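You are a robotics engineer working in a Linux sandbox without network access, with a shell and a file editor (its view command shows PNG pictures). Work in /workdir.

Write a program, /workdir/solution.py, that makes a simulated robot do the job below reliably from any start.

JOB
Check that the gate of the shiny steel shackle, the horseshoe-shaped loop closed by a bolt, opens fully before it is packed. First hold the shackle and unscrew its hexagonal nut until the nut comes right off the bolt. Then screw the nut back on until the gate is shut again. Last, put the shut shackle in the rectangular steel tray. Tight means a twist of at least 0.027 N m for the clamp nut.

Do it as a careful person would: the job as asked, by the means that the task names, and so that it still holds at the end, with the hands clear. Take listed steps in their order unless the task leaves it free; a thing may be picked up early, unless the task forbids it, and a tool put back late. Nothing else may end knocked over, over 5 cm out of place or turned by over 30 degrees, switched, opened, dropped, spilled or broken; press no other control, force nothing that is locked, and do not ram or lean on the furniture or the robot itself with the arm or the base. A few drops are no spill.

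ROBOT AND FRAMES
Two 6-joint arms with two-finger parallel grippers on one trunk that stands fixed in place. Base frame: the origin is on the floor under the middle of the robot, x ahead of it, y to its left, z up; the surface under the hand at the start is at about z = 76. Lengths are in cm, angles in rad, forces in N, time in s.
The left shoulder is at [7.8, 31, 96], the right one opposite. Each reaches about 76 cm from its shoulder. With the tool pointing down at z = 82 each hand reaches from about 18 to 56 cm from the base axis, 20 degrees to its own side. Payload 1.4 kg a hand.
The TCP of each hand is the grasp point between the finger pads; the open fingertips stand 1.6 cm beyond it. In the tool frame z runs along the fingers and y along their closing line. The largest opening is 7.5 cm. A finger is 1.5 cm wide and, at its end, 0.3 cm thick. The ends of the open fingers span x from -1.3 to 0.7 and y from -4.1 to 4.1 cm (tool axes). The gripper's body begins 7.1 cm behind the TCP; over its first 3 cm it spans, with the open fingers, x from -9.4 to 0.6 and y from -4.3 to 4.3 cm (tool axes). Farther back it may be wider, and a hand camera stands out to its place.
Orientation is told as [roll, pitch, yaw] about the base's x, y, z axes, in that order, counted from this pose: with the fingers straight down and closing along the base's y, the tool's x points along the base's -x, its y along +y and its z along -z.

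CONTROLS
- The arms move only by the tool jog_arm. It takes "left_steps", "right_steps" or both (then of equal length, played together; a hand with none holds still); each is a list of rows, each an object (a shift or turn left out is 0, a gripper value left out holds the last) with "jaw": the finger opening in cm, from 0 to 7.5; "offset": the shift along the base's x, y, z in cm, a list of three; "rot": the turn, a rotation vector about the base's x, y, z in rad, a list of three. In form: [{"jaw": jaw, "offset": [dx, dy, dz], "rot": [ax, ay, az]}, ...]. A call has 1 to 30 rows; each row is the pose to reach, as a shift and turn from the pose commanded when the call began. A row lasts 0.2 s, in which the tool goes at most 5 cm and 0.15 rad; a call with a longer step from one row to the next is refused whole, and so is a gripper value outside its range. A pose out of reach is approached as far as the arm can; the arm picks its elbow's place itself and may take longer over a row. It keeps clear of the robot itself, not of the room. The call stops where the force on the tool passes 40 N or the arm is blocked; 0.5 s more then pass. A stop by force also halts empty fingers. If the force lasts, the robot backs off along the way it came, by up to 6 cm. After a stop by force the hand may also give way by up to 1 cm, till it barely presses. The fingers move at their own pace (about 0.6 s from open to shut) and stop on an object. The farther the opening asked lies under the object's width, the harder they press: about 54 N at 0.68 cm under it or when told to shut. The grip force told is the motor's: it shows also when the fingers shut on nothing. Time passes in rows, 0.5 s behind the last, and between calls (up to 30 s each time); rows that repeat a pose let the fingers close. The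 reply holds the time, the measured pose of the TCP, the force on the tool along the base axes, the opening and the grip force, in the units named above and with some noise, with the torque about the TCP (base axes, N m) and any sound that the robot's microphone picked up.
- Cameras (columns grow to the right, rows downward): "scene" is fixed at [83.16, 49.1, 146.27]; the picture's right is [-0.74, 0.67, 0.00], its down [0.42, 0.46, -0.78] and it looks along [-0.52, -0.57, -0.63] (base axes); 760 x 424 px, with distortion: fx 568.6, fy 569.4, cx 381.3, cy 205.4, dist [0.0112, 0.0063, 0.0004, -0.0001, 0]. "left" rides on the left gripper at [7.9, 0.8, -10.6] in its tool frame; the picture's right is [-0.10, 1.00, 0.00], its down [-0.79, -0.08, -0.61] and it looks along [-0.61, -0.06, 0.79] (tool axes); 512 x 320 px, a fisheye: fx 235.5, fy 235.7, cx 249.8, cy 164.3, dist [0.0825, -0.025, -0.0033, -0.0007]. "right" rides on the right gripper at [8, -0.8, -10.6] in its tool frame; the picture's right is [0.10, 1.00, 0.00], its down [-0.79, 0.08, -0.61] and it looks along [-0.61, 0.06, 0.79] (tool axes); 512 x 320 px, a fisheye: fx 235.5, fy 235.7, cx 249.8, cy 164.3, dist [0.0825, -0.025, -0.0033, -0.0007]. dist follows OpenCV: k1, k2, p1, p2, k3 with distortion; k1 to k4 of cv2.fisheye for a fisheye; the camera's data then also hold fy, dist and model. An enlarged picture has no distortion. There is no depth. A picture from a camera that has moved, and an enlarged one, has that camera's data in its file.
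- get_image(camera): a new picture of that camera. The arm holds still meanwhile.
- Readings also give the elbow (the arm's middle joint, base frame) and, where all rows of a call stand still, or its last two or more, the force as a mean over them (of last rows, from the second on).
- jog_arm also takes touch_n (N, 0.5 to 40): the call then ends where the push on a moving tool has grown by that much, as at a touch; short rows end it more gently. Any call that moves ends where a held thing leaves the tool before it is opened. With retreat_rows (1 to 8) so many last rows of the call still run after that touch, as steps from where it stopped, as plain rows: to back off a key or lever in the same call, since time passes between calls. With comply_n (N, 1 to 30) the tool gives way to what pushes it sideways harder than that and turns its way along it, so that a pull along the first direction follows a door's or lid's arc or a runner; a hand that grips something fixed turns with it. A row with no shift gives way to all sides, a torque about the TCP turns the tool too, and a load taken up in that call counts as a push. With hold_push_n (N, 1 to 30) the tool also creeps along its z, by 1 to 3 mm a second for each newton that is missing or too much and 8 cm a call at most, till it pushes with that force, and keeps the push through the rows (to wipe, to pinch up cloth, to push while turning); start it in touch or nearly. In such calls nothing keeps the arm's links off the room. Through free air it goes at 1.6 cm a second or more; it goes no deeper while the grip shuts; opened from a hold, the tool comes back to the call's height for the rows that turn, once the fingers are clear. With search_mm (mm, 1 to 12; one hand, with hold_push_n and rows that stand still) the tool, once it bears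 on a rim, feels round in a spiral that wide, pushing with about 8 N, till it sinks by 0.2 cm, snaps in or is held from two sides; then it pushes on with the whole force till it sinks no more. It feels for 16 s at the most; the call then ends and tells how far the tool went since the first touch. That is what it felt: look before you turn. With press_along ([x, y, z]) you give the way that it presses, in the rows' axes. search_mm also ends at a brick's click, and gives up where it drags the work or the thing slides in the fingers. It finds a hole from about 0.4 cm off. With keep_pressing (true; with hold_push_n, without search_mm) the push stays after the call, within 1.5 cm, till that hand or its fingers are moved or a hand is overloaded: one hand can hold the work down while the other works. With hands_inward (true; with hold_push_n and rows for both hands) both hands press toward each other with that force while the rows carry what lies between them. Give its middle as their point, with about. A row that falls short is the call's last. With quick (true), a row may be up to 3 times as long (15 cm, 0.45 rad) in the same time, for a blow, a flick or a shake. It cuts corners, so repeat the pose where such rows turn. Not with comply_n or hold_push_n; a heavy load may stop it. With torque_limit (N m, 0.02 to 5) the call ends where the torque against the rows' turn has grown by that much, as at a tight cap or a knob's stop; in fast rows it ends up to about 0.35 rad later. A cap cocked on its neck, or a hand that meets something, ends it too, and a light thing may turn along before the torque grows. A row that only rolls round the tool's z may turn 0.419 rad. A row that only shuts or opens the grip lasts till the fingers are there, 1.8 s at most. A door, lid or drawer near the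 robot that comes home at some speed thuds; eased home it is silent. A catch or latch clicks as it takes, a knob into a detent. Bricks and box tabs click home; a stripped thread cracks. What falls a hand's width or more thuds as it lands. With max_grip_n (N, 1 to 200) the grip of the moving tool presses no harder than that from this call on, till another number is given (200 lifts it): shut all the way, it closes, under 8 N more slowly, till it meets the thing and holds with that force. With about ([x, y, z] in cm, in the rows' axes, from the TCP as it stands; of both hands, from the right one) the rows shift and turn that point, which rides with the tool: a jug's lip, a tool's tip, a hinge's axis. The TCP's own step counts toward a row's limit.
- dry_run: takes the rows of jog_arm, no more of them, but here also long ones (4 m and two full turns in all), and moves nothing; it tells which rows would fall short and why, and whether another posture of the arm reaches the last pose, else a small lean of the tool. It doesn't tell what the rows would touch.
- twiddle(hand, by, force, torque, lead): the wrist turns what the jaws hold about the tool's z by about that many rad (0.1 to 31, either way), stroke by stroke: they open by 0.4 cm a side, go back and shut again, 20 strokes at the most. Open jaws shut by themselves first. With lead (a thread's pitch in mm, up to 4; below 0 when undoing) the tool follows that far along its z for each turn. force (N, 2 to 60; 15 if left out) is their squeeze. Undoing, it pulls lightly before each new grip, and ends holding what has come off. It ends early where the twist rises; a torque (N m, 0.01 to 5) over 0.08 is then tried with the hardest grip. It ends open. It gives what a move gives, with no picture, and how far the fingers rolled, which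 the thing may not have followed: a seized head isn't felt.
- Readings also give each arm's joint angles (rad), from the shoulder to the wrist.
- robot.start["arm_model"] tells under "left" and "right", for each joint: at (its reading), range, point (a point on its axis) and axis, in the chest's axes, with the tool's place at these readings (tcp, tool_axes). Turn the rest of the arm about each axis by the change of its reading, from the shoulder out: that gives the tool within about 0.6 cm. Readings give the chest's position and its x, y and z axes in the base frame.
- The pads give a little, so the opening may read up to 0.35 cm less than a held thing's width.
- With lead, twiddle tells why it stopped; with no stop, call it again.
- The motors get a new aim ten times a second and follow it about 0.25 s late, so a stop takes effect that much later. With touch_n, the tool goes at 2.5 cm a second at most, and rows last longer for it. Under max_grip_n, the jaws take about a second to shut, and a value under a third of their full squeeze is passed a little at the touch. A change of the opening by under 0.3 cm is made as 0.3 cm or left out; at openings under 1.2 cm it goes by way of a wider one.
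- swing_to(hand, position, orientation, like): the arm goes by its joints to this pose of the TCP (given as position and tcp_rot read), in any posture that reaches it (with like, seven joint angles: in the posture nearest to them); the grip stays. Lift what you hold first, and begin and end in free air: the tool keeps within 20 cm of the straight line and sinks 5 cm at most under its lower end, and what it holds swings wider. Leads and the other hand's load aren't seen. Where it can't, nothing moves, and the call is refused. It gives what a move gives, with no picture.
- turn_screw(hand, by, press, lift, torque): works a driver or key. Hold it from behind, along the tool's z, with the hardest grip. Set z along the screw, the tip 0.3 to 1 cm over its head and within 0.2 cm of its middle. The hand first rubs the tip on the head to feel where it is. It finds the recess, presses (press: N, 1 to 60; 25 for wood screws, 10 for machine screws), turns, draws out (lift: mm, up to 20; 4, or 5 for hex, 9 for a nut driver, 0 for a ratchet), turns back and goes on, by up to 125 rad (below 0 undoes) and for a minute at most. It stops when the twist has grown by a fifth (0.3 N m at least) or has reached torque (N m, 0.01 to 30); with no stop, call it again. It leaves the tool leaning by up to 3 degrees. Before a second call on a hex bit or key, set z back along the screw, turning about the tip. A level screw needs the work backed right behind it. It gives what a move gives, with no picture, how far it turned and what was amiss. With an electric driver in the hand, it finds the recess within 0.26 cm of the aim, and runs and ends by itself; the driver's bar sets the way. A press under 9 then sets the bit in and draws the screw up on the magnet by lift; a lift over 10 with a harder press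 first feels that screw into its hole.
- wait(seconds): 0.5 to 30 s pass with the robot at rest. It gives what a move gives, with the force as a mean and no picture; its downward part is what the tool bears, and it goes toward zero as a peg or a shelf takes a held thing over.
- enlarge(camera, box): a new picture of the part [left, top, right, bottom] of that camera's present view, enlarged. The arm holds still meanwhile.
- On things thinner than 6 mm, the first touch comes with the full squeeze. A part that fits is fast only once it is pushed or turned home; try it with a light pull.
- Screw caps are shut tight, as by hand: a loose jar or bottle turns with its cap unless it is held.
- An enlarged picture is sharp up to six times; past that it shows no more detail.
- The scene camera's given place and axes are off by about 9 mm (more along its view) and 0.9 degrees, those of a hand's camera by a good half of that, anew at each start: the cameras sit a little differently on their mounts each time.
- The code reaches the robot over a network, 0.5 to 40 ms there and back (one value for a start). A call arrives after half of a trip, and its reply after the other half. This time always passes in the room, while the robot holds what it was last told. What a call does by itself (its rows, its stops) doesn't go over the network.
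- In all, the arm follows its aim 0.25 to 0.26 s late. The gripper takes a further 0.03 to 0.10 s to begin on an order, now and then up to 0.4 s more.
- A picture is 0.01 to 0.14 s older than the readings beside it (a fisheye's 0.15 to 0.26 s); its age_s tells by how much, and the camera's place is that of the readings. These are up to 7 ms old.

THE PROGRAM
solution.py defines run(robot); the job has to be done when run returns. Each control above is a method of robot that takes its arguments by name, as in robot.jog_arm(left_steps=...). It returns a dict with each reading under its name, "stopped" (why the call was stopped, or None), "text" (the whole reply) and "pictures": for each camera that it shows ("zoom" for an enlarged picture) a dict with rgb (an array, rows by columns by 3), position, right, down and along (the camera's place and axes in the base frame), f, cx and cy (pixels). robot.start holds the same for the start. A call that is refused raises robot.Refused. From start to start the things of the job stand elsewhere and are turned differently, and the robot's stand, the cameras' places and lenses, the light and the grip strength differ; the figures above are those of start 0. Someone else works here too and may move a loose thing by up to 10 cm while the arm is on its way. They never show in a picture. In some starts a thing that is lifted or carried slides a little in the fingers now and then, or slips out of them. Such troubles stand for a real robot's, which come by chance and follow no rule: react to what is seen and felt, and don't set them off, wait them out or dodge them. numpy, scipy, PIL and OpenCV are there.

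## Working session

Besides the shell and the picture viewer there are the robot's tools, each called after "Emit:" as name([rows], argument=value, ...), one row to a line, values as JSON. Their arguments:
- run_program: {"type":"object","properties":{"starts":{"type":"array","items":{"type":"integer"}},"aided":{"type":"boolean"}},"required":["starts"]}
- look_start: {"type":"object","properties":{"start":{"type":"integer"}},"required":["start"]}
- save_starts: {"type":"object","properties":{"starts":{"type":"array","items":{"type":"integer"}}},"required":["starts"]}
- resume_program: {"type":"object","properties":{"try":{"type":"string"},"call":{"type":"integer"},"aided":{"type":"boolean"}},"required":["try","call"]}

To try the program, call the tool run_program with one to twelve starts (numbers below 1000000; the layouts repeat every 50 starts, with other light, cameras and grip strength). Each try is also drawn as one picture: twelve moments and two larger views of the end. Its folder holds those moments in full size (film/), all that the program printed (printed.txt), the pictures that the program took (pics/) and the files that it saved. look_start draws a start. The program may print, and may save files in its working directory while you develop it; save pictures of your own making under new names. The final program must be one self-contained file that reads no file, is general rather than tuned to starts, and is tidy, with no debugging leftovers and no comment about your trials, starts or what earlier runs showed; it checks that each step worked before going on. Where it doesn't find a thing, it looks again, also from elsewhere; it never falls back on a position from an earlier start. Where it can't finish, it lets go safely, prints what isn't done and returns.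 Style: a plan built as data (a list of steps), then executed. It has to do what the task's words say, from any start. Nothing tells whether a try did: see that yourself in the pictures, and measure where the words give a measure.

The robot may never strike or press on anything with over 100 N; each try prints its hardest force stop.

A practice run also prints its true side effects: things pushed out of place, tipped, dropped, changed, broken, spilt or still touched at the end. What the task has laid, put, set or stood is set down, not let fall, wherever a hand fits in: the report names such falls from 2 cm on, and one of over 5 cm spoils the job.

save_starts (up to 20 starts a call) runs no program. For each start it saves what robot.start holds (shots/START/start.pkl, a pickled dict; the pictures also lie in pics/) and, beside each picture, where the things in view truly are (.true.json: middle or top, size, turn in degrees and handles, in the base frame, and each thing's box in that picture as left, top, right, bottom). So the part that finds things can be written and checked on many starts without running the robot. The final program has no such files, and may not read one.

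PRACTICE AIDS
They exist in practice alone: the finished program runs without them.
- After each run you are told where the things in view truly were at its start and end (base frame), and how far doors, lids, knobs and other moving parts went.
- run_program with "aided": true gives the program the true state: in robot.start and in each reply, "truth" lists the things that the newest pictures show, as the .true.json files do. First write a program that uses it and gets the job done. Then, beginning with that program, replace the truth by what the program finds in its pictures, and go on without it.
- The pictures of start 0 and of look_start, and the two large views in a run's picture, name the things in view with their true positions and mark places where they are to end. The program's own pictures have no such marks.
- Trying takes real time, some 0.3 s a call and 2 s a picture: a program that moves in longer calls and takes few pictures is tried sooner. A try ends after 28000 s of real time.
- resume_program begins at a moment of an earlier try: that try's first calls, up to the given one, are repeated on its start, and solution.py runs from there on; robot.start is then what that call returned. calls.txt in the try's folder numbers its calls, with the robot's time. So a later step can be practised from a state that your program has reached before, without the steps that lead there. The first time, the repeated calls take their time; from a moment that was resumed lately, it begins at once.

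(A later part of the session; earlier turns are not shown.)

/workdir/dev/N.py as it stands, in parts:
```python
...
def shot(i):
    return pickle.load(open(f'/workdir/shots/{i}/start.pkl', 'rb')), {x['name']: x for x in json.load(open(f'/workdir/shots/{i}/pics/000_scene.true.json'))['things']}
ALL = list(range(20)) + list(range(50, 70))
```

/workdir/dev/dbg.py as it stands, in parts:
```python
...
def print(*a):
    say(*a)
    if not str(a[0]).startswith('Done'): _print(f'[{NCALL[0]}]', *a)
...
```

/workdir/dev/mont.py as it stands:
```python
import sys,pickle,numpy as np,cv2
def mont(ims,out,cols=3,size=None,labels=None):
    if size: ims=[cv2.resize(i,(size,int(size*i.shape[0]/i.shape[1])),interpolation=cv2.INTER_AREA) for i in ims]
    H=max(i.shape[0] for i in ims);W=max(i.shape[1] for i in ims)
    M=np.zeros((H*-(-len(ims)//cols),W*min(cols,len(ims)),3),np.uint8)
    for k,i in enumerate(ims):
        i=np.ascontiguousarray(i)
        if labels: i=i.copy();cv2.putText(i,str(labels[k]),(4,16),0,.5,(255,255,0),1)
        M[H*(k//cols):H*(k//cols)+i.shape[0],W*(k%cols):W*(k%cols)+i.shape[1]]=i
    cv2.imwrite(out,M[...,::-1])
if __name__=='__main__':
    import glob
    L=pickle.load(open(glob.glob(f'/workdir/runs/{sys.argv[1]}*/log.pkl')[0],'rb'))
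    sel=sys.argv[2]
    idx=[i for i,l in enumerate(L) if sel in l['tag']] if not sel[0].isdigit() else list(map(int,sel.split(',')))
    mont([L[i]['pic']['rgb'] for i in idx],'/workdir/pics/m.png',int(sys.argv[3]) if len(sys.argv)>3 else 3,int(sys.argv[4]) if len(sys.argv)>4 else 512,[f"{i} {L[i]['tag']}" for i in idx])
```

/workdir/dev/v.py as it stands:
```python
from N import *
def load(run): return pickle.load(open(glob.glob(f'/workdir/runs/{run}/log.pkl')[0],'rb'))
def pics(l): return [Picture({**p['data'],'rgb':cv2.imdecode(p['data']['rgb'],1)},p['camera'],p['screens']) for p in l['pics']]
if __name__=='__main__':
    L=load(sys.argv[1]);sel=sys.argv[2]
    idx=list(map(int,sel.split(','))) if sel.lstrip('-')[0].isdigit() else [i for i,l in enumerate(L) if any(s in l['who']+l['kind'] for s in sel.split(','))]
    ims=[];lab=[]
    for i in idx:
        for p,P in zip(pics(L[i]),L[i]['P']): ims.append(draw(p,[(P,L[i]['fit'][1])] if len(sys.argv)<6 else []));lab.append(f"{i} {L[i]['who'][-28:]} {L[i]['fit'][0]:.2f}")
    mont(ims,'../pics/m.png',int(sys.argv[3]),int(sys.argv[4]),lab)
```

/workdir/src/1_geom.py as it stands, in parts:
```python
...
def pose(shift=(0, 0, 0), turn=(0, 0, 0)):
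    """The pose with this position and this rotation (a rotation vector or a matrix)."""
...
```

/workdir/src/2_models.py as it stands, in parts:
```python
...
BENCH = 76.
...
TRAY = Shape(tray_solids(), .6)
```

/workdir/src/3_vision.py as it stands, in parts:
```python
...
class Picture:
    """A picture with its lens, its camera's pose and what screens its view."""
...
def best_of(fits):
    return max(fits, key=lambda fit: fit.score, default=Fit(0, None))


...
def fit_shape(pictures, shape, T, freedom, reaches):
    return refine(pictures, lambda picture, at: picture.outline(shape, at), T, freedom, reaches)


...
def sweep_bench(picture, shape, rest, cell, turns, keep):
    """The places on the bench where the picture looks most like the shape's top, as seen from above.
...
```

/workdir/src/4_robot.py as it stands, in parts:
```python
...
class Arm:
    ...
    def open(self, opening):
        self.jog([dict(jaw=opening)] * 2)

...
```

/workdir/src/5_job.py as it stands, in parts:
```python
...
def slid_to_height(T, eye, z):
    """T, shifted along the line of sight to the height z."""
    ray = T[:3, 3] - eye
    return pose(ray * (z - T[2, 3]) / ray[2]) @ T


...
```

```bash
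cd /workdir; cat src/2_models.py src/3_vision.py
```

```text
# ----------------------------------------------------------------------------------------------
# Shapes
# ----------------------------------------------------------------------------------------------

def loft(rings, closed=False):
    """Corners and outward faces of the solid through these rings: capped, or closed on itself."""
    corners, n, count = np.vstack(rings), len(rings[0]), len(rings)
    faces = [[k * n + i, k * n + (i + 1) % n, (k + 1) % count * n + (i + 1) % n, (k + 1) % count * n + i]
             for k in range(count if closed else count - 1) for i in range(n)]
    if not closed:
        faces += [list(range(n))[::-1], list(range(len(corners) - n, len(corners)))]
    volume = sum(np.linalg.det(corners[[f[0], f[i], f[i + 1]]]) for f in faces for i in range(1, len(f) - 1))
    return corners, [f if volume > 0 else f[::-1] for f in faces]


def lathe(profile, sides, closed=False):
    """A solid about the y axis from (radius, y) pairs."""
    a = np.arange(sides) * 2 * np.pi / sides
    return loft([np.c_[r * np.cos(a), np.full(sides, y), r * np.sin(a)] for r, y in profile], closed)


def hidden(points, eye, triangles):
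    """Which points lie behind one of the triangles, seen from the eye."""
    a, b, c = (triangles - eye).transpose(1, 0, 2)
    normal = np.cross(b - a, c - a)
    depth = (normal * a).sum(1)
    a, b, c, normal, depth = (v[depth < 0] for v in (a, b, c, normal, depth))
    ray = points - eye - .06 * unit(points - eye)
    inside = (ray @ np.cross(a, b).T < 0) & (ray @ np.cross(b, c).T < 0) & (ray @ np.cross(c, a).T < 0)
    return (inside & (ray @ normal.T < depth)).any(1)


class Shape:
    """A group of solids that can tell which of its edges show from a viewpoint."""

    def __init__(self, solids, spacing=.2):
        corners, faces = [], []
        for solid_corners, solid_faces in solids:
            faces += [[i + len(corners) for i in f] for f in solid_faces]
            corners += list(solid_corners)
        self.spacing = spacing
        self.corners = V = np.array(corners)
        self.normals = unit(np.array([np.cross(V[f], np.roll(V[f], -1, 0)).sum(0) for f in faces]))
        self.triangles = V[np.array([[f[0], f[i], f[i + 1]] for f in faces for i in range(1, len(f) - 1)])]
        face_of = {(f[i - 1], f[i]): k for k, f in enumerate(faces) for i in range(len(f))}
        self.edges = np.array([[i, j, k, face_of[j, i]] for (i, j), k in face_of.items() if i < j])
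        self.sharp = (self.normals[self.edges[:, 2]] * self.normals[self.edges[:, 3]]).sum(1) < np.cos(.72)

    def behind(self, screen):
        """The same shape with a screen that moves along with it."""
        screened = copy(self)
        screened.triangles = np.concatenate([self.triangles, screen])
        return screened

    def outline(self, eye, screens=(), thinning=1):
        """Points on the visible silhouettes and creases, and the edges' directions there."""
        V, E = self.corners, self.edges
        first, second = (((eye - V[E[:, 0]]) * self.normals[E[:, k]]).sum(1) > 0 for k in (2, 3))
        E = E[(first != second) | (self.sharp & first)]
        counts = np.round(norm(V[E[:, 1]] - V[E[:, 0]], axis=1) / (self.spacing * thinning) + .1).astype(int)
        along = np.concatenate([(np.arange(n) + .5) / max(n, 1) for n in counts])[:, None]
        E = np.repeat(E, counts, 0)
        runs = V[E[:, 1]] - V[E[:, 0]]
        points = V[E[:, 0]] + along * runs
        seen = ~hidden(points, eye, np.concatenate([self.triangles, *screens]))
        return points[seen], unit(runs[seen])


def shackle_solids():
    """Band, spacer, bolt and bolt head. The origin is on the bolt, midway between the ears;
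    x points to the ring and y to the bolt's head."""
    outer = [(-1.207, 2.11), (-.013, 2.12), (2.278, 1.766), (3.221, 1.876), (4.082, 2.554),
             (5.194, 2.857), (6.34, 2.695), (7.343, 2.087), (8.006, 1.138), (8.243, 0)]
    inner = [(-1.201, 1.775), (-.019, 1.786), (2.246, 1.435), (3.352, 1.567), (4.228, 2.258),
             (5.216, 2.526), (6.232, 2.384), (7.111, 1.846), (7.702, 1.009), (7.909, 0)]
    outer, inner = (half + [(x, -y) for x, y in half[-2::-1]] for half in (outer, inner))
    h = 1.104
    return [loft([np.array([[*o, h], [*i, h], [*i, -h], [*o, -h]]) for o, i in zip(outer, inner)]),
            lathe([(1.474, -1.724), (1.598, -1.6), (1.598, 1.6), (1.474, 1.724)], 32),
            lathe([(.336, -3.709), (.439, -3.606), (.439, -2.1)], 20),
            lathe([(.842, 2.183), (.842, 2.702)], 6)]


def tray_solids():
    """The origin is the middle of the tray's underside; x runs along it."""
    def ring(inset, z, radius=1.2):
        angles = np.array([k * np.pi / 2 + a for k in range(4) for a in np.linspace(1e-3, np.pi / 2 - 1e-3, 4)])
        way = np.c_[np.cos(angles), np.sin(angles)]
        return np.c_[np.sign(way) * (TRAY_SIZE[:2] / 2 - radius) + way * (radius - inset), np.full(len(way), z)]
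    return [loft([ring(0, 0), ring(0, TRAY_SIZE[2]), ring(.25, TRAY_SIZE[2]), ring(.25, TRAY_FLOOR)])]


def gripper_screen(opening, margin=.08):
    """Triangles, in the tool frame, round all that the fingers and the gripper's body hide."""
    front, pad = .65 + margin, opening / 2 - margin
    solids = [loft([np.array([[front, side * pad, z], [front, side * (pad + thick + 2 * margin), z],
                              [back - margin, side * (pad + thick + 2 * margin), z], [back - margin, side * pad, z]])
                    for z, back, thick in [(1.55 + margin, -.44, .27), (-1.25, -2.95, .77), (-7.1, -8.3, 3.2)]])
              for side in (1, -1)]
    solids.append(loft([np.array([[.6, 4.3, z], [.6, -4.3, z], [-9.4, -4.3, z], [-9.4, 4.3, z]]) for z in (-7.1, -10)]))
    return Shape(solids).triangles


def finger_outline(opening, spacing):
    """Points and directions of the finger edges that a hand's own camera sees, in the tool frame."""
    chain = np.array([(.64, 2.39, -5.08), (.64, .765, -1.25), (.65, .27, 1.56), (.6, 0, 1.51),
                      (-.44, 0, 1.5), (-1.71, 0, .09), (-5.48, .26, -4.04)]) + [0, opening / 2, 0]
    points, runs = [], []
    for side in (1, -1):
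        for a, b in zip(chain[:-1] * [1, side, 1], chain[1:] * [1, side, 1]):
            n = max(2, int(norm(b - a) / spacing))
            points += [a + (k + .5) / n * (b - a) for k in range(n)]
            runs += [unit(b - a) * side] * n
    return np.array(points), np.array(runs)


BENCH = 76.
TRAY_SIZE = np.array([26., 18., 4.])
TRAY_FLOOR = .3
RING_MIDDLE = 5.19                      # x of the ring's widest place
SHACKLE_MIDDLE = (3.3, 0, 0)
LYING = shifted(z=1.6) @ turned(y=.06)  # the shackle at rest, from the surface under its bolt
PITCH = .15
NUT_SEATED = -2.62                      # y of the nut's middle: against the ear,
NUT_AT_THREAD = -3.5                    # where the thread begins to hold,
NUT_AT_TIP = -4.05                      # and against the end of the bolt

SHACKLE = Shape(shackle_solids())
NUT = Shape([lathe([(.866, -.345), (.866, .345), (.481, .345), (.481, -.345)], 6, closed=True)], .07)
TRAY = Shape(tray_solids(), .6)


# ----------------------------------------------------------------------------------------------
# Pictures and model fitting
# ----------------------------------------------------------------------------------------------

def sample(image, pixels):
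    pixels = pixels.astype(np.float32)
    return cv2.remap(image, pixels[..., 0], pixels[..., 1], cv2.INTER_LINEAR, borderMode=cv2.BORDER_REPLICATE)


def edge_field(gray, blur):
    """Edge directions as doubled angles, so that it doesn't matter which side is the brighter."""
    gx, gy = cv2.Sobel(gray, -1, 1, 0) / 8, cv2.Sobel(gray, -1, 0, 1) / 8
    strength = gx * gx + gy * gy + .03 ** 2
    return cv2.GaussianBlur(np.dstack([(gx * gx - gy * gy) / strength, 2 * gx * gy / strength]), (0, 0), blur)


def line_field(gray):
    """The same for thin bright lines, such as the rim of a band of steel."""
    gray = cv2.GaussianBlur(gray, (0, 0), 1)
    xx, yy, xy = (-cv2.Sobel(gray, -1, *order) / 4 for order in ((2, 0), (0, 2), (1, 1)))
    slant = np.hypot(xx - yy, 2 * xy) + 1e-6
    strength = np.clip(xx + yy, 0, slant)
    return cv2.GaussianBlur(np.dstack([xx - yy, 2 * xy]) * (strength / (strength + .02) / slant)[..., None], (0, 0), .6)


def doubled(normals):
    a, b = normals.T
    return np.c_[a * a - b * b, 2 * a * b].astype(np.float32)


class Picture:
    """A picture with its lens, its camera's pose and what screens its view."""

    def __init__(self, data, camera, screens=()):
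        self.data, self.rgb, self.camera, self.screens = data, data['rgb'], camera, screens
        self.size = np.array(self.rgb.shape[1::-1])

    @cached_property
    def smooth(self):
        return cv2.GaussianBlur(self.rgb.astype(np.float32), (0, 0), .8)

    @cached_property
    def gray(self):
        return np.log(self.smooth + 40).mean(2)

    @cached_property
    def gradient(self):
        return np.dstack([cv2.Sobel(self.gray, -1, 1, 0), cv2.Sobel(self.gray, -1, 0, 1)]) / 8

    @cached_property
    def coarse_edges(self):
        return edge_field(cv2.resize(self.gray, None, fx=.5, fy=.5, interpolation=cv2.INTER_AREA), 1.2)

    def project(self, T, points):
        """Pixels of points that are given in the frame T."""
        x, y, z = np.moveaxis(apply(inv(self.camera) @ T, points), -1, 0)
        lens, k = self.data, self.data.get('dist')
        if lens.get('model') == 'fisheye':
            r = np.hypot(x, y) + 1e-12
            angle = np.arctan2(r, z)
            a = np.minimum(angle * angle, 2)
            scale = angle * (1 + a * (k[0] + a * (k[1] + a * (k[2] + a * k[3])))) / r
            x, y = x * scale, y * scale
        else:
            x, y = x / np.maximum(z, .1), y / np.maximum(z, .1)
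            if k is not None:
                a = np.minimum(x * x + y * y, 1)
                scale = 1 + a * (k[0] + a * (k[1] + a * k[4]))
                x, y = x * scale, y * scale
        return np.stack([lens['f'] * x + lens['cx'], lens.get('fy', lens['f']) * y + lens['cy']], -1)

    def shows(self, pixels, border=3):
        return ((pixels > border) & (pixels < self.size - 1 - border)).all(-1)

    def outline(self, shape, T, thinning=1):
        """The edge points of a shape at T that this camera has a free view of."""
        back = inv(T)
        return shape.outline(apply(back, self.camera[:3, 3]), [apply(back, s) for s in self.screens], thinning)

    def trace(self, T, points, runs):
        """Pixels of edge points, and the edges' normals in the picture."""
        pixels = self.project(T, points)
        return pixels, unit(self.project(T, points + .01 * runs) - pixels)[:, ::-1] * [1, -1]

    def edge_match(self, pixels, normals):
        """From 0 to 1: how clearly each pixel lies on an edge with that normal."""
        gradient = sample(self.gradient, pixels)
        across, whole = (gradient * normals).sum(-1) ** 2, (gradient * gradient).sum(-1)
        return np.maximum(4 * across - 3 * whole, 0) / (whole + .02 ** 2)

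    def nearest_edges(self, pixels, normals, reach):
        """How far along its normal each pixel is from an edge, and how far that can be trusted."""
        steps = np.arange(-reach - 2, reach + 3)
        lines = pixels[:, None] + steps[:, None] * normals[:, None]
        aside = normals[:, None, ::-1] * [-2, 2]
        colours = sum(sample(self.smooth, lines + k * aside) for k in (-1, 0, 1)) / 3
        change = (colours[:, 2:] - colours[:, :-2]) / 2
        strength = np.sqrt(change.mean(2) ** 2 + 4 * change.var(2))
        before, here, after, steps = strength[:, :-2], strength[:, 1:-1], strength[:, 2:], steps[2:-2]
        merit = ((here >= before) & (here > after)) * here / (here + 6) * np.exp(-(steps / reach) ** 2)
        best = np.arange(len(pixels)), merit.argmax(1)
        a, b, c = before[best], here[best], after[best]
        offsets = steps[best[1]] + np.clip(.5 * (a - c) / np.minimum(a - 2 * b + c, -1e-6), -.5, .5)
        return offsets, (merit[best] > 0) * b * b / (b * b + 9) * self.shows(pixels)


Fit = namedtuple('Fit', 'score pose')


def best_of(fits):
    return max(fits, key=lambda fit: fit.score, default=Fit(0, None))


def refine(pictures, outline, T, freedom, reaches):
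    """Moves the pose T till outline(picture, T) lies on the pictures' edges.

    freedom tells how far T may be off along and about its own axes; reaches are the search
    widths of the rounds, in pixels. The score is the share of the outline that found an edge."""
    first, stiffness = T, 1 / np.asarray(freedom, float) ** 2
    nudges = [pose(e[:3], e[3:]) for e in 1e-4 * np.eye(6)]
    for reach in reaches:
        found, in_view = [], 0
        for picture in pictures:
            points, runs = outline(picture, T)
            if len(points) > 5:
                pixels, normals = picture.trace(T, points, runs)
                slopes = [((picture.project(T @ n, points) - pixels) * normals).sum(1) / 1e-4 for n in nudges]
                found.append(np.column_stack([*slopes, *picture.nearest_edges(pixels, normals, reach)]))
                in_view += picture.shows(pixels).sum()
        if not found:
            return Fit(0, T)
        found = np.vstack(found)
        slopes, offsets, trust = found[:, :6], found[:, 6], found[:, 7]
        move, spread = np.zeros(6), max(reach / 2, 1.4)
        pull = stiffness * parts_of(inv(first) @ T)
        for width in (1.5, .75, .75, .75, .75, .75):
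            weights = trust / (1 + ((offsets - slopes @ move) / (spread * width)) ** 2) ** 2 / spread ** 2
            move = np.linalg.solve(slopes.T * weights @ slopes + np.diag(stiffness), slopes.T * weights @ offsets - pull)
        T = T @ pose(move[:3], move[3:])
    return Fit((trust * np.exp(-.5 * (offsets - slopes @ move) ** 2)).sum() / max(in_view, .7 * len(found)), T)


def fit_shape(pictures, shape, T, freedom, reaches):
    return refine(pictures, lambda picture, at: picture.outline(shape, at), T, freedom, reaches)


def slide(picture, shape, T, reach):
    """Shifts a shape across an enlarged picture, by up to reach pixels, to where it matches best."""
    pixels, normals = picture.trace(T, *picture.outline(shape, T, 1.5))
    seen = picture.shows(pixels)
    if not seen.any():
        return Fit(0, T)
    r = reach // 2
    field = np.pad(picture.coarse_edges, ((r, r), (r, r), (0, 0)))
    votes = sum(field[v:v + 2 * r + 1, u:u + 2 * r + 1] * way
                for (u, v), way in zip((pixels[seen] / 2 + .25).astype(int), doubled(normals[seen]))).sum(2)
    dv, du = 2 * (np.array(np.unravel_index(votes.argmax(), votes.shape)) - r)
    middle = pixels.mean(0) - [picture.data['cx'], picture.data['cy']]
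    was, now = (unit(np.r_[p, picture.data['f']]) for p in (middle, middle + [du, dv]))
    return Fit(votes.max() / len(pixels), picture.camera @ pose(turn=np.cross(was, now)) @ inv(picture.camera) @ T)


def search(picture, shape, guesses, reach, keep, freedom=(2, 2, 2, .2, .2, .2)):
    """The best fit of a shape near any of the guessed poses, whose distance may be off too."""
    eye, slid = picture.camera[:3, 3], []
    for T in guesses:
        for farther in np.array([-1, 0, 1]) * reach / 1800:
            slid.append(slide(picture, shape, pose((T[:3, 3] - eye) * farther) @ T, reach))
    slid.sort(key=lambda fit: -fit.score)
    return best_of(fit_shape([picture], shape, fit.pose, freedom, (16, 12, 9, 7, 5, 4, 3, 3)) for fit in slid[:keep])


def scan_nut(pictures, T, shifts):
    """The best match of the nut among all its turns about its axis and these shifts in the frame T."""
    fits = []
    for turn in np.arange(16) * np.pi / 48:
        matches = [np.zeros((len(shifts), 1))]
        for picture in pictures:
            points, runs = (apply(turned(y=turn), v) for v in picture.outline(NUT, T @ turned(y=turn), 2))
            if len(points):
                pixels = picture.project(T, points + shifts[:, None])
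                matches.append(picture.edge_match(pixels, picture.trace(T, points, runs)[1]))
        scores = np.hstack(matches).mean(1)
        fits.append(Fit(scores.max(), T @ pose(shifts[scores.argmax()], (0, turn, 0))))
    return best_of(fits)


def sweep_bench(picture, shape, rest, cell, turns, keep):
    """The places on the bench where the picture looks most like the shape's top, as seen from above.

    rest is the shape's pose on a surface. The places come as level frames on the bench."""
    points, runs = shape.outline(np.array([.1, .1, 1e3]), thinning=cell / shape.spacing)
    top = points[:, 2] > np.percentile(points[:, 2], 80) - .1
    points, runs = apply(rest, points[top]), runs[top]
    middle = points.mean(0)
    x, y = np.meshgrid(np.arange(10, 90, cell), np.arange(-55, 55, cell))
    pixels = picture.project(np.eye(4), np.dstack([x, y, np.full_like(x, BENCH + middle[2])]))
    from_above = sample(picture.gray, pixels)
    field = (edge_field(from_above, 1) + 3 * line_field(from_above)) * picture.shows(pixels)[..., None]
    half = int(norm(points - middle, axis=1).max() / cell) + 2
    best, best_turn = np.full(x.shape, -np.inf), np.zeros(x.shape)
    for turn in turns:
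        u, v = (np.round(apply(turned(z=turn), points - middle)[:, :2] / cell).astype(int) + half).T
        kernel = np.zeros((2 * half + 1, 2 * half + 1, 2), np.float32)
        np.add.at(kernel, (v, u), -doubled(apply(turned(z=turn), runs)[:, :2]) / len(points))
        votes = sum(cv2.filter2D(field[..., k], -1, kernel[..., k], borderType=cv2.BORDER_CONSTANT) for k in (0, 1))
        best_turn[votes > best] = turn
        best = np.maximum(best, votes)
    places = []
    for _ in range(keep):
        at = np.unravel_index(best.argmax(), best.shape)
        places.append(Fit(best[at], shifted(x[at], y[at], BENCH) @ turned(z=best_turn[at]) @ shifted(*-middle[:2])))
        best[np.hypot(x - x[at], y - y[at]) < 6 * cell] = -np.inf
    return places


def fit_mount(pictures, openings):
    """A hand camera's true pose in the tool frame, from pictures of its own fingers.

    The pictures' cameras are given in the tool frame."""
    opening_of = dict(zip(pictures, openings))
    shift = np.zeros(3)
    for step, n in ((.25, 7), (.12, 3), (.05, 3)):
        grid = step * np.mgrid[-n:n + 1, -n:n + 1, -5:6].reshape(3, -1).T * [1, 1, 1.8]
        shifts, contrast = shift + grid @ pictures[0].camera[:3, :3].T, 0
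        for picture in pictures:
            points, runs = finger_outline(opening_of[picture], .25)
            shade = np.log(np.clip(cv2.GaussianBlur(picture.smooth.mean(2), (0, 0), 1.3), 25, 110))
            aside = picture.trace(np.eye(4), points, runs)[1] * max(1.5, step * picture.data['f'] / 13)
            pixels = picture.project(np.eye(4), points + shifts[:, None])
            contrast = contrast + (sample(shade, pixels + aside) - sample(shade, pixels - aside)).mean(1)
        shift = shifts[np.abs(contrast).argmax()]
    fit = refine(pictures, lambda picture, _: finger_outline(opening_of[picture], .12), pose(shift),
                 (.5, .5, .5, .01, .01, .01), (8, 6, 4, 3, 3, 2))
    return Fit(fit.score, inv(fit.pose) @ pictures[0].camera)
```

```bash
cd /workdir/runs; ls 030_start16 030_start59; cat 030_start16/log.txt | cut -c1-400; cat 030_start16/calls.txt | cut -c1-200| head -20; echo ------; tail -25 030_start59/log.txt | cut -c1-400
```

```text
030_start16:
calls.txt
film
film.png
log.pkl
log.txt
pics
printed.txt
solution.py
state_0.pkl
state_1.pkl
state_3.pkl

030_start59:
calls.txt
film
film.png
log.pkl
log.txt
pics
printed.txt
solution.py
state_0.pkl
state_1.pkl
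state_104.pkl
state_106.pkl
state_111.pkl
state_117.pkl
state_46.pkl
state_58.pkl
state_88.pkl
[0 0.0] STEP find the tray
[1 0.0]   #0 TRAY scene 0.65 [ 26.647 -14.363  76.     -0.016   0.035   1.026]
[1 0.0] Done: find the tray.
[1 0.0] STEP find the shackle
[3 0.0]   #1 find_shackle/look_round/spot_shackle 50 0.80 d [ 0.163  0.807  0.384 -0.004 -0.002 -0.108]
[3 0.0]   #2 find_shackle/look_round/spot_shackle 50 0.74 d [ 0.185 -0.834 -0.417 -0.005  0.003  0.108]
[3 0.0] Done: find the shackle.
[3 0.0] STEP find how the hand cameras sit
[4 2.3]    >> ["left hand out of reach, approached as far as the arm can: row 1 (row 1: the arm would meet the robot's body; short by 1.6 cm and 0.07 rad)"]
[4 2.3] Could not find how the hand cameras sit: the left arm fell short of its aim.
[6 4.0]    >> ["right hand out of reach, approached as far as the arm can: row 1 (row 1: the arm would meet the robot's body; short by 1.3 cm and 0.07 rad)"]
[6 4.0] real 10 cpu 2
1 0.0 s get_image
2 0.5 s get_image
3 1.4 s enlarge
4 2.3 s jog_arm
5 3.2 s jog_arm
6 4.0 s jog_arm
------
[107 93.2]   #79 lay_in_tray/check_hold 50 0.78 d [-0.002  0.    -0.004 -0.    -0.001 -0.   ]
[107 93.2]   HELD [ 0.035  0.002  0.317  0.004 -0.002 -0.003] 5.62 52.8
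[109 96.8]   #80 lay_in_tray/check_hold 50 0.71 d [ 0.003  0.    -0.004  0.    -0.    -0.   ]
[109 96.8]   HELD [ 0.037  0.001  0.314  0.004 -0.003 -0.004] 5.62 52.8
[110 96.8]   #81 TRAY scene 0.45 None
[111 98.7]    >> ['right hand out of reach, approached as far as the arm can: row 4 (row 4: the arm would meet the other arm; short by 1.1 cm and 0.0 rad)']
[111 98.7] Could not lay the shackle in the tray: the right arm fell short of its aim.
[111 98.7] STEP lay the shackle in the tray
[113 99.8]   #82 lay_in_tray/check_hold 50 0.74 d [-0.001 -0.     0.002 -0.     0.001  0.   ]
[113 99.8]   HELD [ 0.036  0.002  0.313  0.004 -0.002 -0.003] 5.62 52.7
[115 100.8]   #83 lay_in_tray/check_hold 50 0.74 d [ 0.002  0.    -0.002  0.001 -0.001  0.   ]
[115 100.8]   HELD [ 0.038  0.002  0.313  0.004 -0.003 -0.003] 5.62 52.9
[116 100.8]   #84 TRAY scene 0.47 None
[117 102.1]    >> ['right hand out of reach, approached as far as the arm can: row 1 (row 1: the arm would meet the other arm; short by 2.0 cm and 0.0 rad)']
[117 102.1] Could not lay the shackle in the tray: the right arm fell short of its aim.
[117 102.1] STEP lay the shackle in the tray
[118 103.0]    >> ['left hand out of reach, approached as far as the arm can: row 2 (row 2: the arm would meet the other arm; short by 1.0 cm and 0.017 rad)']
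[119 103.0]   #85 lay_in_tray/check_hold 50 0.73 d [-0.    -0.    -0.002 -0.001 -0.    -0.   ]
[119 103.0]   HELD [ 0.037  0.001  0.312  0.004 -0.003 -0.004] 5.62 52.6
[121 104.1]   #86 lay_in_tray/check_hold 50 0.72 d [-0.  0. -0.  0. -0.  0.]
[121 104.1]   HELD [ 0.037  0.001  0.312  0.004 -0.003 -0.004] 5.62 52.4
[122 104.1]   #87 TRAY scene 0.46 None
[123 105.4]    >> ['right hand out of reach, approached as far as the arm can: row 1 (row 1: the arm would meet the other arm; short by 2.5 cm and 0.017 rad)']
[123 105.4] Could not lay the shackle in the tray: the right arm fell short of its aim.
[123 105.4] real 178 cpu 21
```

View /workdir/runs/030_start16/film.png

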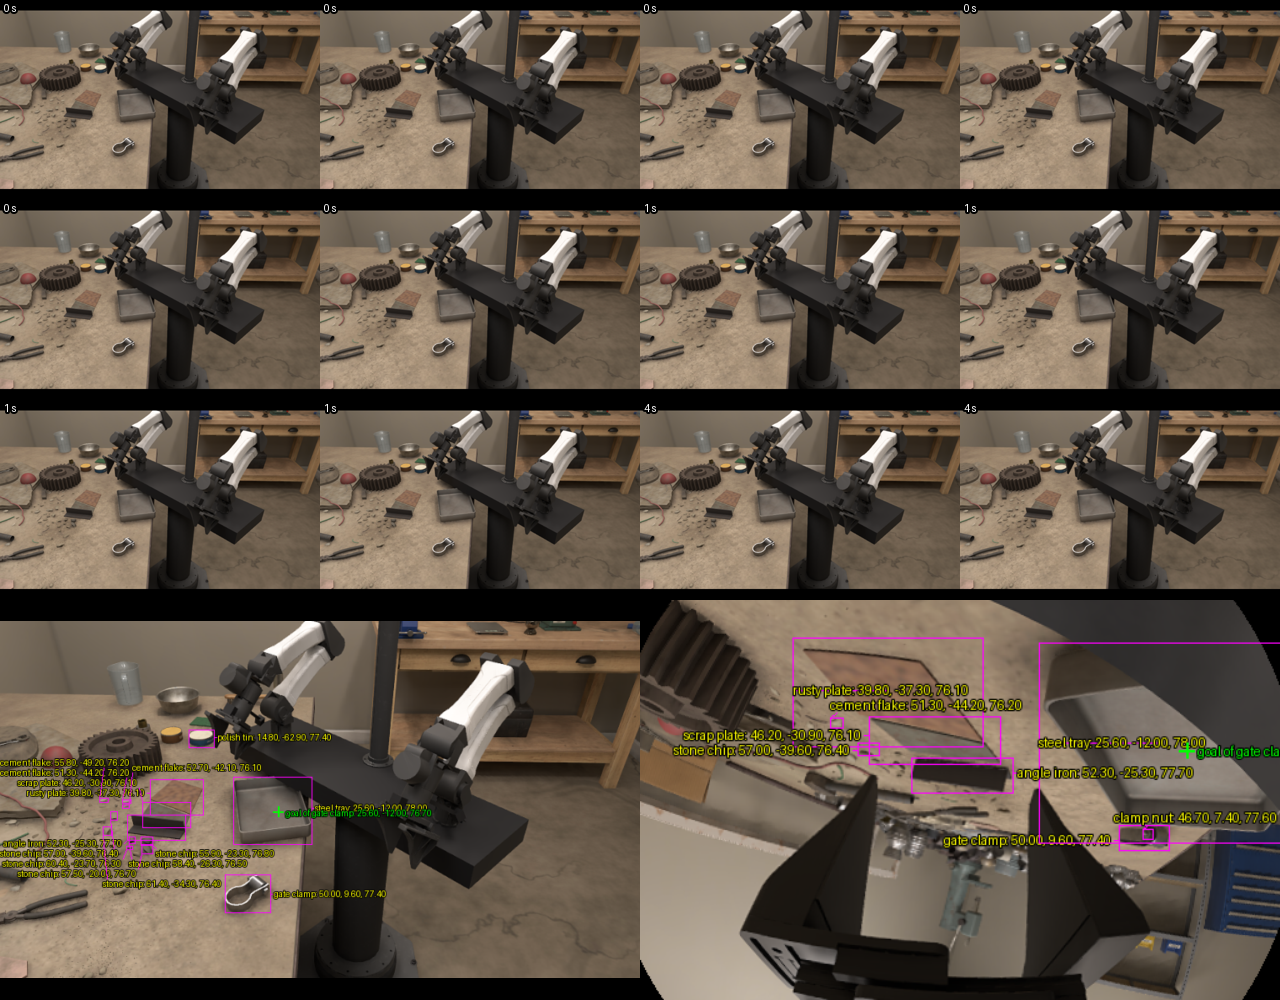

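```bash
cd /workdir/dev; cat N.py; cat v2.py; python3 - <<'E'
import pickle, numpy as np, json
np.set_printoptions(precision=2,suppress=True,linewidth=200)
for n in list(range(20)):
    s=pickle.load(open(f'/workdir/shots/{n}/start.pkl','rb'))
    print(n, np.array(s['left_position']), np.array(s['left_tcp_rot']), np.array(s['right_position']), np.array(s['right_tcp_rot']), np.array(s['chest position']))
E
```

```text
import glob, json, sys, pickle, time
for f in sorted(glob.glob('/workdir/src/[1-9]_*.py')): exec(compile(open(f).read(), f, 'exec'))
from mont import mont
np.set_printoptions(precision=3, suppress=True, linewidth=170)
def draw(pic, items, scale=1):
    im = cv2.resize(pic.rgb, None, fx=scale, fy=scale, interpolation=cv2.INTER_CUBIC)
    for (shape, T), col in zip(items, [(255, 0, 0), (0, 255, 0), (0, 200, 255), (255, 255, 0), (255, 0, 255)] * 3):
        if T is None: continue
        P = pic.outline(shape, T)[0] if isinstance(shape, Shape) else shape
        for u, v in np.clip(pic.project(T, P), -1e4, 1e4): cv2.circle(im, (int(((u + .5) * scale - .5) * 16), int(((v + .5) * scale - .5) * 16)), 18, col, -1, cv2.LINE_AA, 4)
    return im
def shot(i):
    return pickle.load(open(f'/workdir/shots/{i}/start.pkl', 'rb')), {x['name']: x for x in json.load(open(f'/workdir/shots/{i}/pics/000_scene.true.json'))['things']}
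ALL = list(range(20)) + list(range(50, 70))
# v2.py cols size run:idx,idx run:idx ... (append r to idx for raw)
from v import *
ims=[];lab=[]
for a in sys.argv[3:]:
    run,sel=a.split(':'); L=load(run)
    for t in sel.split(','):
        i=int(t.rstrip('r'))
        for p,P in zip(pics(L[i]),L[i]['P']): ims.append(draw(p,[] if t[-1]=='r' else [(P,L[i]['fit'][1])]));lab.append(f"{run} {i} {L[i]['fit'][0]:.2f}")
mont(ims,'../pics/m.png',int(sys.argv[1]),int(sys.argv[2]),lab)
0 [27.4  44.23 98.82] [0.01 0.   0.  ] [ 28.57 -17.16  99.12] [ 0.01  0.   -0.  ] [-0.01  0.01 96.  ]
1 [30.04 14.37 99.16] [ 0.01  0.01 -0.  ] [ 30.64 -14.09  99.49] [ 0.01 -0.02  0.  ] [-0.01 -0.   95.98]
2 [27.98 43.49 98.98] [0.01 0.01 0.  ] [ 32.55 -22.34  99.17] [ 0.01 -0.01 -0.  ] [-0.   -0.02 95.99]
3 [28.38 42.9  98.98] [0.01 0.   0.  ] [ 29.16 -16.17  99.16] [0. 0. 0.] [-0.01  0.01 96.01]
4 [ 25.49   9.57 101.36] [-0.01  0.    0.  ] [ 30.21 -14.07  99.14] [ 0.01 -0.    0.  ] [ 0.01  0.   95.99]
5 [23.76 48.87 98.99] [0.01 0.01 0.  ] [26.12 -8.06 99.16] [ 0. -0.  0.] [-0.01 -0.02 96.  ]
6 [ 29.04  16.1  101.32] [-0.01  0.   -0.  ] [26.16 -7.88 99.15] [ 0.   -0.01  0.  ] [-0.01  0.   96.  ]
7 [ 27.41  44.66 101.76] [ 0.01 -0.    0.  ] [ 29.52 -15.52  99.19] [ 0.01 -0.01  0.  ] [ 0.01  0.01 95.99]
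8 [ 24.88  47.46 101.15] [0.01 0.   0.  ] [26.04 -8.12 99.24] [ 0.02 -0.01  0.  ] [-0.01 -0.01 96.  ]
9 [28.66 42.45 98.99] [0.01 0.   0.  ] [ 29.56 -15.74  99.17] [-0.   -0.01  0.  ] [-0.   -0.   96.02]
10 [26.44 45.66 99.04] [0.01 0.   0.  ] [ 30.38 -14.04 101.43] [-0.   -0.01  0.  ] [ 0.    0.   95.99]
11 [ 29.4   15.8  102.01] [-0.01  0.    0.  ] [ 30.88 -13.05  99.16] [ 0.   -0.01  0.  ] [-0.02  0.01 95.98]
12 [30.19 14.28 99.33] [-0.02 -0.01 -0.  ] [ 31.25 -11.4   99.17] [0.01 0.   0.  ] [ 0.    0.01 96.  ]
13 [28.15 43.47 98.88] [0.01 0.   0.  ] [ 27.9  -18.17 102.89] [0.01 0.   0.  ] [-0.01  0.01 95.98]
14 [27.28 45.29 98.98] [0.01 0.   0.  ] [ 30.8  -12.89  99.16] [-0.   -0.    0.01] [ 0.    0.01 96.  ]
15 [25.65 47.26 99.03] [0.01 0.   0.01] [ 30.83 -12.93  99.09] [-0.01 -0.01  0.  ] [ 0.01  0.   96.02]
16 [23.93 31.33 87.2 ] [ 0.23 -0.65 -0.34] [ 24.74 -31.28  87.83] [-0.24 -0.67  0.36] [-0.06  0.05 95.99]
17 [33.3  21.56 99.09] [ 0.01 -0.01  0.  ] [ 26.28  -7.24 101.79] [-0.01  0.    0.01] [-0.02 -0.   95.98]
18 [31.41 11.65 99.17] [ 0.   -0.01  0.  ] [ 28.44 -17.26 101.5 ] [0.01 0.   0.  ] [ 0.01 -0.01 96.01]
19 [25.74 46.9  99.07] [0.01 0.   0.  ] [ 30.18 -14.16  99.21] [ 0.01 -0.01  0.  ] [ 0.  0. 96.]
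```

```bash
cd /workdir/dev; python3 - <<'E'
import pickle, numpy as np, json
np.set_printoptions(precision=2,suppress=True,linewidth=200)
for n in [16]+list(range(50,70)):
    s=pickle.load(open(f'/workdir/shots/{n}/start.pkl','rb'))
    if s['left_position'][2]<95 or s['right_position'][2]<95: print(n, np.array(s['left_position']), np.array(s['left_tcp_rot']), s['left_joint angles'], s['left_elbow'], np.array(s['right_position']), np.array(s['right_tcp_rot']), s['right_joint angles'])
s=pickle.load(open(f'/workdir/shots/16/start.pkl','rb'))
print(s['text']); print(s['arm_model']['left'])
E
python3 v2.py 2 640 030_start59:81,0
```

```text
16 [23.93 31.33 87.2 ] [ 0.23 -0.65 -0.34] [0.01, -0.906, 0.0, 2.866, 0.504, 1.592, -0.262] [-12.8, 30.21, 112.29] [ 24.74 -31.28  87.83] [-0.24 -0.67  0.36] [0.005, -0.894, 0.0, 2.852, 0.476, 1.583, -0.276]
66 [23.94 31.32 87.21] [ 0.23 -0.65 -0.34] [0.01, -0.906, 0.0, 2.866, 0.504, 1.592, -0.262] [-12.8, 30.22, 112.28] [ 24.75 -31.29  87.85] [-0.24 -0.67  0.36] [0.005, -0.894, 0.0, 2.852, 0.476, 1.583, -0.276]
clock: 0.0
left_position: [23.93, 31.33, 87.2]
left_tcp_rot: [0.225, -0.646, -0.34]
left_contact_force: [0.2, -1.3, 0.4]
left_moment: [0.03, 0.01, 0.02]
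left_grip_width: 7.5
left_grasp_force: 0.0
left_joint angles: [0.01, -0.906, 0.0, 2.866, 0.504, 1.592, -0.262]
left_elbow: [-12.8, 30.21, 112.29]
right_position: [24.74, -31.28, 87.83]
right_tcp_rot: [-0.241, -0.672, 0.361]
right_contact_force: [0.7, 0.7, 0.3]
right_moment: [-0.02, -0.01, 0.01]
right_grip_width: 7.5
right_grasp_force: 0.1
right_joint angles: [0.005, -0.894, 0.0, 2.852, 0.476, 1.583, -0.276]
right_elbow: [-12.6, -30.09, 112.49]
chest position: [-0.06, 0.05, 95.99]
chest axes: [[1.0, 0.0, 0.0006], [0.0, 1.0, -0.0007], [-0.0006, 0.0007, 1.0]]
{'at': [0.01012, -0.90513, 0.0, 2.86496, 0.50388, 1.59209, -0.26232], 'range': [[-2.58309, 3.01942], [-1.53589, 2.05949], [0.0, 0.0], [0.03491, 3.05433], [-1.53589, 1.53589], [0.03491, 3.10669], [-2.05949, 2.05949]], 'point': [[6.05, 29.94, -4.07], [8.05, 29.92, 0.02], [8.05, 29.92, 0.02], [-12.7, 30.12, 16.33], [12.24, 29.87, 12.58], [19.95, 29.79, 9.28], [19.09, 29.88, 4.06]], 'axis': [[-0.0006, 0.0007, -1.0], [0.0101, 0.9999, 0.0007], [0.0, 0.0, 0.0], [0.0101, 0.9999, 0.0007], [0.0101, 0.9999, 0.0007], [0.7793, -0.0083, 0.6266], [-0.6266, -0.0155, 0.7792]], 'slides': [False, False, False, False, False, False, False], 'tcp': [23.98, 31.26, -8.79], 'tool_axes': [[-0.7535, 0.2673, -0.6007], [0.199, 0.9635, 0.1792], [0.6266, 0.0155, -0.7792]]}
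```

View /workdir/pics/m.png

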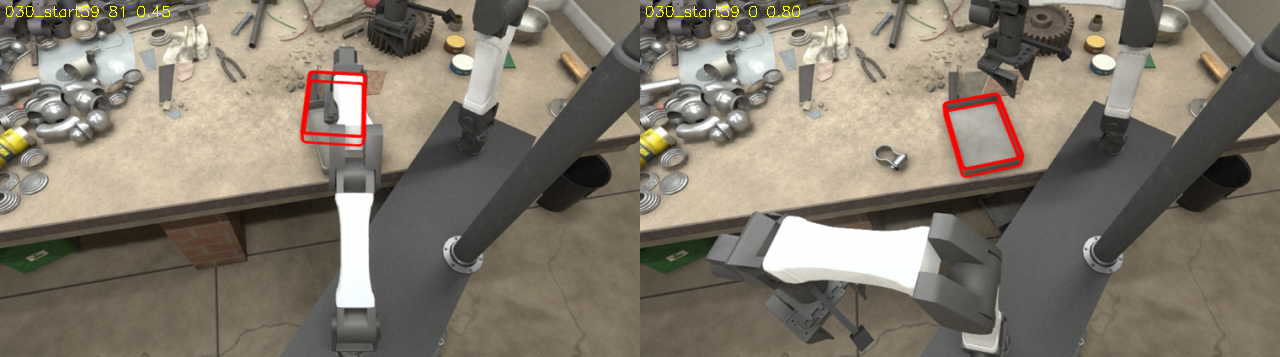

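```bash
cd /workdir/runs; for d in 030_*; do echo -n "$d: "; grep TRAY $d/log.txt | awk '{printf "%s %s | ", $5,$6}'; echo; done
cd ../dev; cat > t20.py <<'E'
from N import *
def spot(picture, arm):
    guesses = [place.pose for place in sweep_bench(picture, TRAY, np.eye(4), .35, np.arange(60) * np.pi / 60, 8)]
    tilt, reaches = (.08, (20, 14, 10, 8, 6, 4, 3, 2, 2)) if arm else (.02, (10, 8, 6, 4, 3, 2, 2))
    return best_of(fit_shape([picture], TRAY, guess, (3, 3, 1.5, tilt, tilt, .1), reaches) for guess in guesses)
def one(i):
    s,t=shot(i); out=f'{i} '
    for n in ('right','left'):
        L=s['pictures'][n]; C=pose(L['position'], np.column_stack([L[a] for a in ('right','down','along')]))
        f=spot(Picture(L,C),True); eye=C[:3,3]; c=np.array(t['steel tray']['centre'])
        a=slid_to_height(f.pose,eye,BENCH)
        T=pose(eye,np.cross(f.pose[:3,2],(0,0,1)))@pose(-eye)@f.pose
        b=slid_to_height(T,eye,BENCH)
        out+=f'| {n} {f.score:.2f} {(a[:2,3]-c[:2]).round(1)} {(b[:2,3]-c[:2]).round(1)} z {T[2,3]:.1f} '
    return out
from multiprocessing import Pool
for o in Pool(8).map(one,ALL[:30]): print(o)
E
python3 t20.py
```

```text
030_start14: scene 0.65 | scene 0.57 | scene 0.65 | 
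030_start15: scene 0.68 | scene 0.62 | scene 0.67 | 
030_start16: scene 0.65 | 
030_start17: scene 0.70 | scene 0.63 | scene 0.72 | 
030_start18: scene 0.65 | scene 0.58 | scene 0.64 | 
030_start19: scene 0.73 | scene 0.61 | scene 0.61 | scene 0.72 | 
030_start53: scene 0.72 | scene 0.65 | scene 0.72 | 
030_start55: scene 0.67 | scene 0.62 | scene 0.68 | 
030_start58: scene 0.77 | scene 0.65 | scene 0.66 | scene 0.77 | 
030_start59: scene 0.80 | scene 0.45 | scene 0.47 | scene 0.46 | 
030_start61: scene 0.65 | scene 0.58 | scene 0.64 | 
030_start62: scene 0.72 | scene 0.57 | scene 0.59 | scene 0.74 | 
0 | right 0.64 [-0.2 -0. ] [-1.  -0.3] z 74.3 | left 0.69 [2.7 1.3] [-0.2  7.5] z 71.3 
1 | right 0.71 [1.2 1.2] [-0.9 -1.1] z 73.8 | left 0.51 [26.2 27.1] [22.  22.6] z 72.6 
2 | right 0.67 [1.2 0.9] [ 0.8 -0.2] z 75.6 | left 0.84 [1.3 4.7] [-0.4  3.3] z 73.1 
3 | right 0.68 [-0.4 -0.2] [-1.1  0.6] z 74.7 | left 0.56 [39.4 26. ] [42.3 16.1] z 77.7 
4 | right 0.68 [0.4 1.3] [-0.9  0.4] z 74.6 | left 0.58 [ 0.6 -3.6] [0.3 4.5] z 70.7 
5 | right 0.68 [0.9 1.4] [-0.9  0.6] z 74.8 | left 0.73 [0.  0.5] [1.7 0.4] z 75.3 
6 | right 0.66 [1.1 0.8] [-2.   0.5] z 72.8 | left 0.66 [-1.1 -2.1] [-3.3  1.7] z 73.8 
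7 | right 0.57 [1.6 2.5] [-3.2  2.9] z 74.3 | left 0.73 [1.5 0.3] [2.3 3. ] z 73.4 
8 | right 0.61 [0.9 2.4] [-4.   1.4] z 73.0 | left 0.74 [1.9 1.7] [ 1.7 -0.5] z 76.2 
9 | right 0.67 [ 0.3 -0.4] [-1.5 -0.1] z 75.1 | left 0.43 [ 8.9 18.8] [ 6.4 28.1] z 73.5 
10 | right 0.65 [-1.5  0.4] [-2.6 -1. ] z 74.4 | left 0.48 [23.6 50.8] [26.4 54. ] z 76.7 
11 | right 0.60 [2.9 0.7] [-3.3 -2.4] z 72.4 | left 0.52 [1.3 0.3] [-0.2  1.8] z 74.6 
12 | right 0.68 [-0.5  1.1] [-1.4  0.8] z 74.7 | left 0.50 [ 4.4 -9.6] [ 1.4 -8.3] z 74.5 
13 | right 0.77 [-1.1 -0.2] [0.  0.2] z 74.6 | left 0.46 [37.7 53.3] [35.9 57.2] z 73.9 
14 | right 0.71 [-0.1  0.6] [0.2 0.4] z 75.7 | left 0.46 [34.5 51.8] [31.3 56.3] z 73.9 
15 | right 0.79 [-1.  -0.6] [ 1.7 -0.4] z 76.8 | left 0.46 [29.8 47.8] [23.6 53.7] z 70.0 
16 | right 0.58 [31.2 -8.3] [31.5 -7.4] z 76.1 | left 0.62 [66.2 14.2] [69.9  9.5] z 79.0 
17 | right 0.67 [-1.3 -3. ] [ 1.6 -1.5] z 75.5 | left 0.73 [ 1.2 -2. ] [-2.2  0.6] z 74.1 
18 | right 0.71 [-1.  -1.1] [-1.8 -0.6] z 73.8 | left 0.74 [-0.6 -1.1] [-2.2  1.5] z 73.8 
19 | right 0.71 [0.9 1.1] [-2.4  0.5] z 74.1 | left 0.46 [27.1 43.8] [25.8 48.2] z 73.1 
50 | right 0.73 [-0.3 -0.2] [-1.4 -0.3] z 73.5 | left 0.51 [37.5 26.8] [39.1 25. ] z 76.4 
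51 | right 0.67 [0.8 1.7] [-1.3 -0.5] z 74.8 | left 0.50 [34.8 21.1] [54.  18.2] z 85.1 
52 | right 0.68 [0.3 1.1] [-0.9  0.4] z 73.9 | left 0.67 [ 1.4 -1.1] [0.1 1.3] z 74.6 
53 | right 0.73 [ 0.5 -0.1] [-0.5  0.9] z 74.0 | left 0.55 [12.6 22.7] [14.2 22.8] z 79.5 
54 | right 0.73 [0.3 1.6] [-1.2  0.8] z 73.7 | left 0.50 [ 7.7 23.5] [11.4 20.9] z 77.4 
55 | right 0.69 [0.2 1.1] [-1.   0.1] z 75.1 | left 0.70 [-0.6  0.3] [-0.7  0.5] z 74.7 
56 | right 0.69 [0.3 1.3] [-2.5  1. ] z 73.4 | left 0.52 [32.3 21.1] [35.  19.1] z 76.7 
57 | right 0.61 [1.7 1.6] [-2.2  0.4] z 75.3 | left 0.64 [2.  1.3] [1.6 2.6] z 74.5 
58 | right 0.60 [1.2 1.4] [-2.3  1.5] z 73.9 | left 0.78 [0.1 4.3] [0.3 1.5] z 75.0 
59 | right 0.67 [ 1.2 -0.7] [-0.4 -0.6] z 74.3 | left 0.48 [-7.4 36.7] [-2.4 30.2] z 82.3 
```

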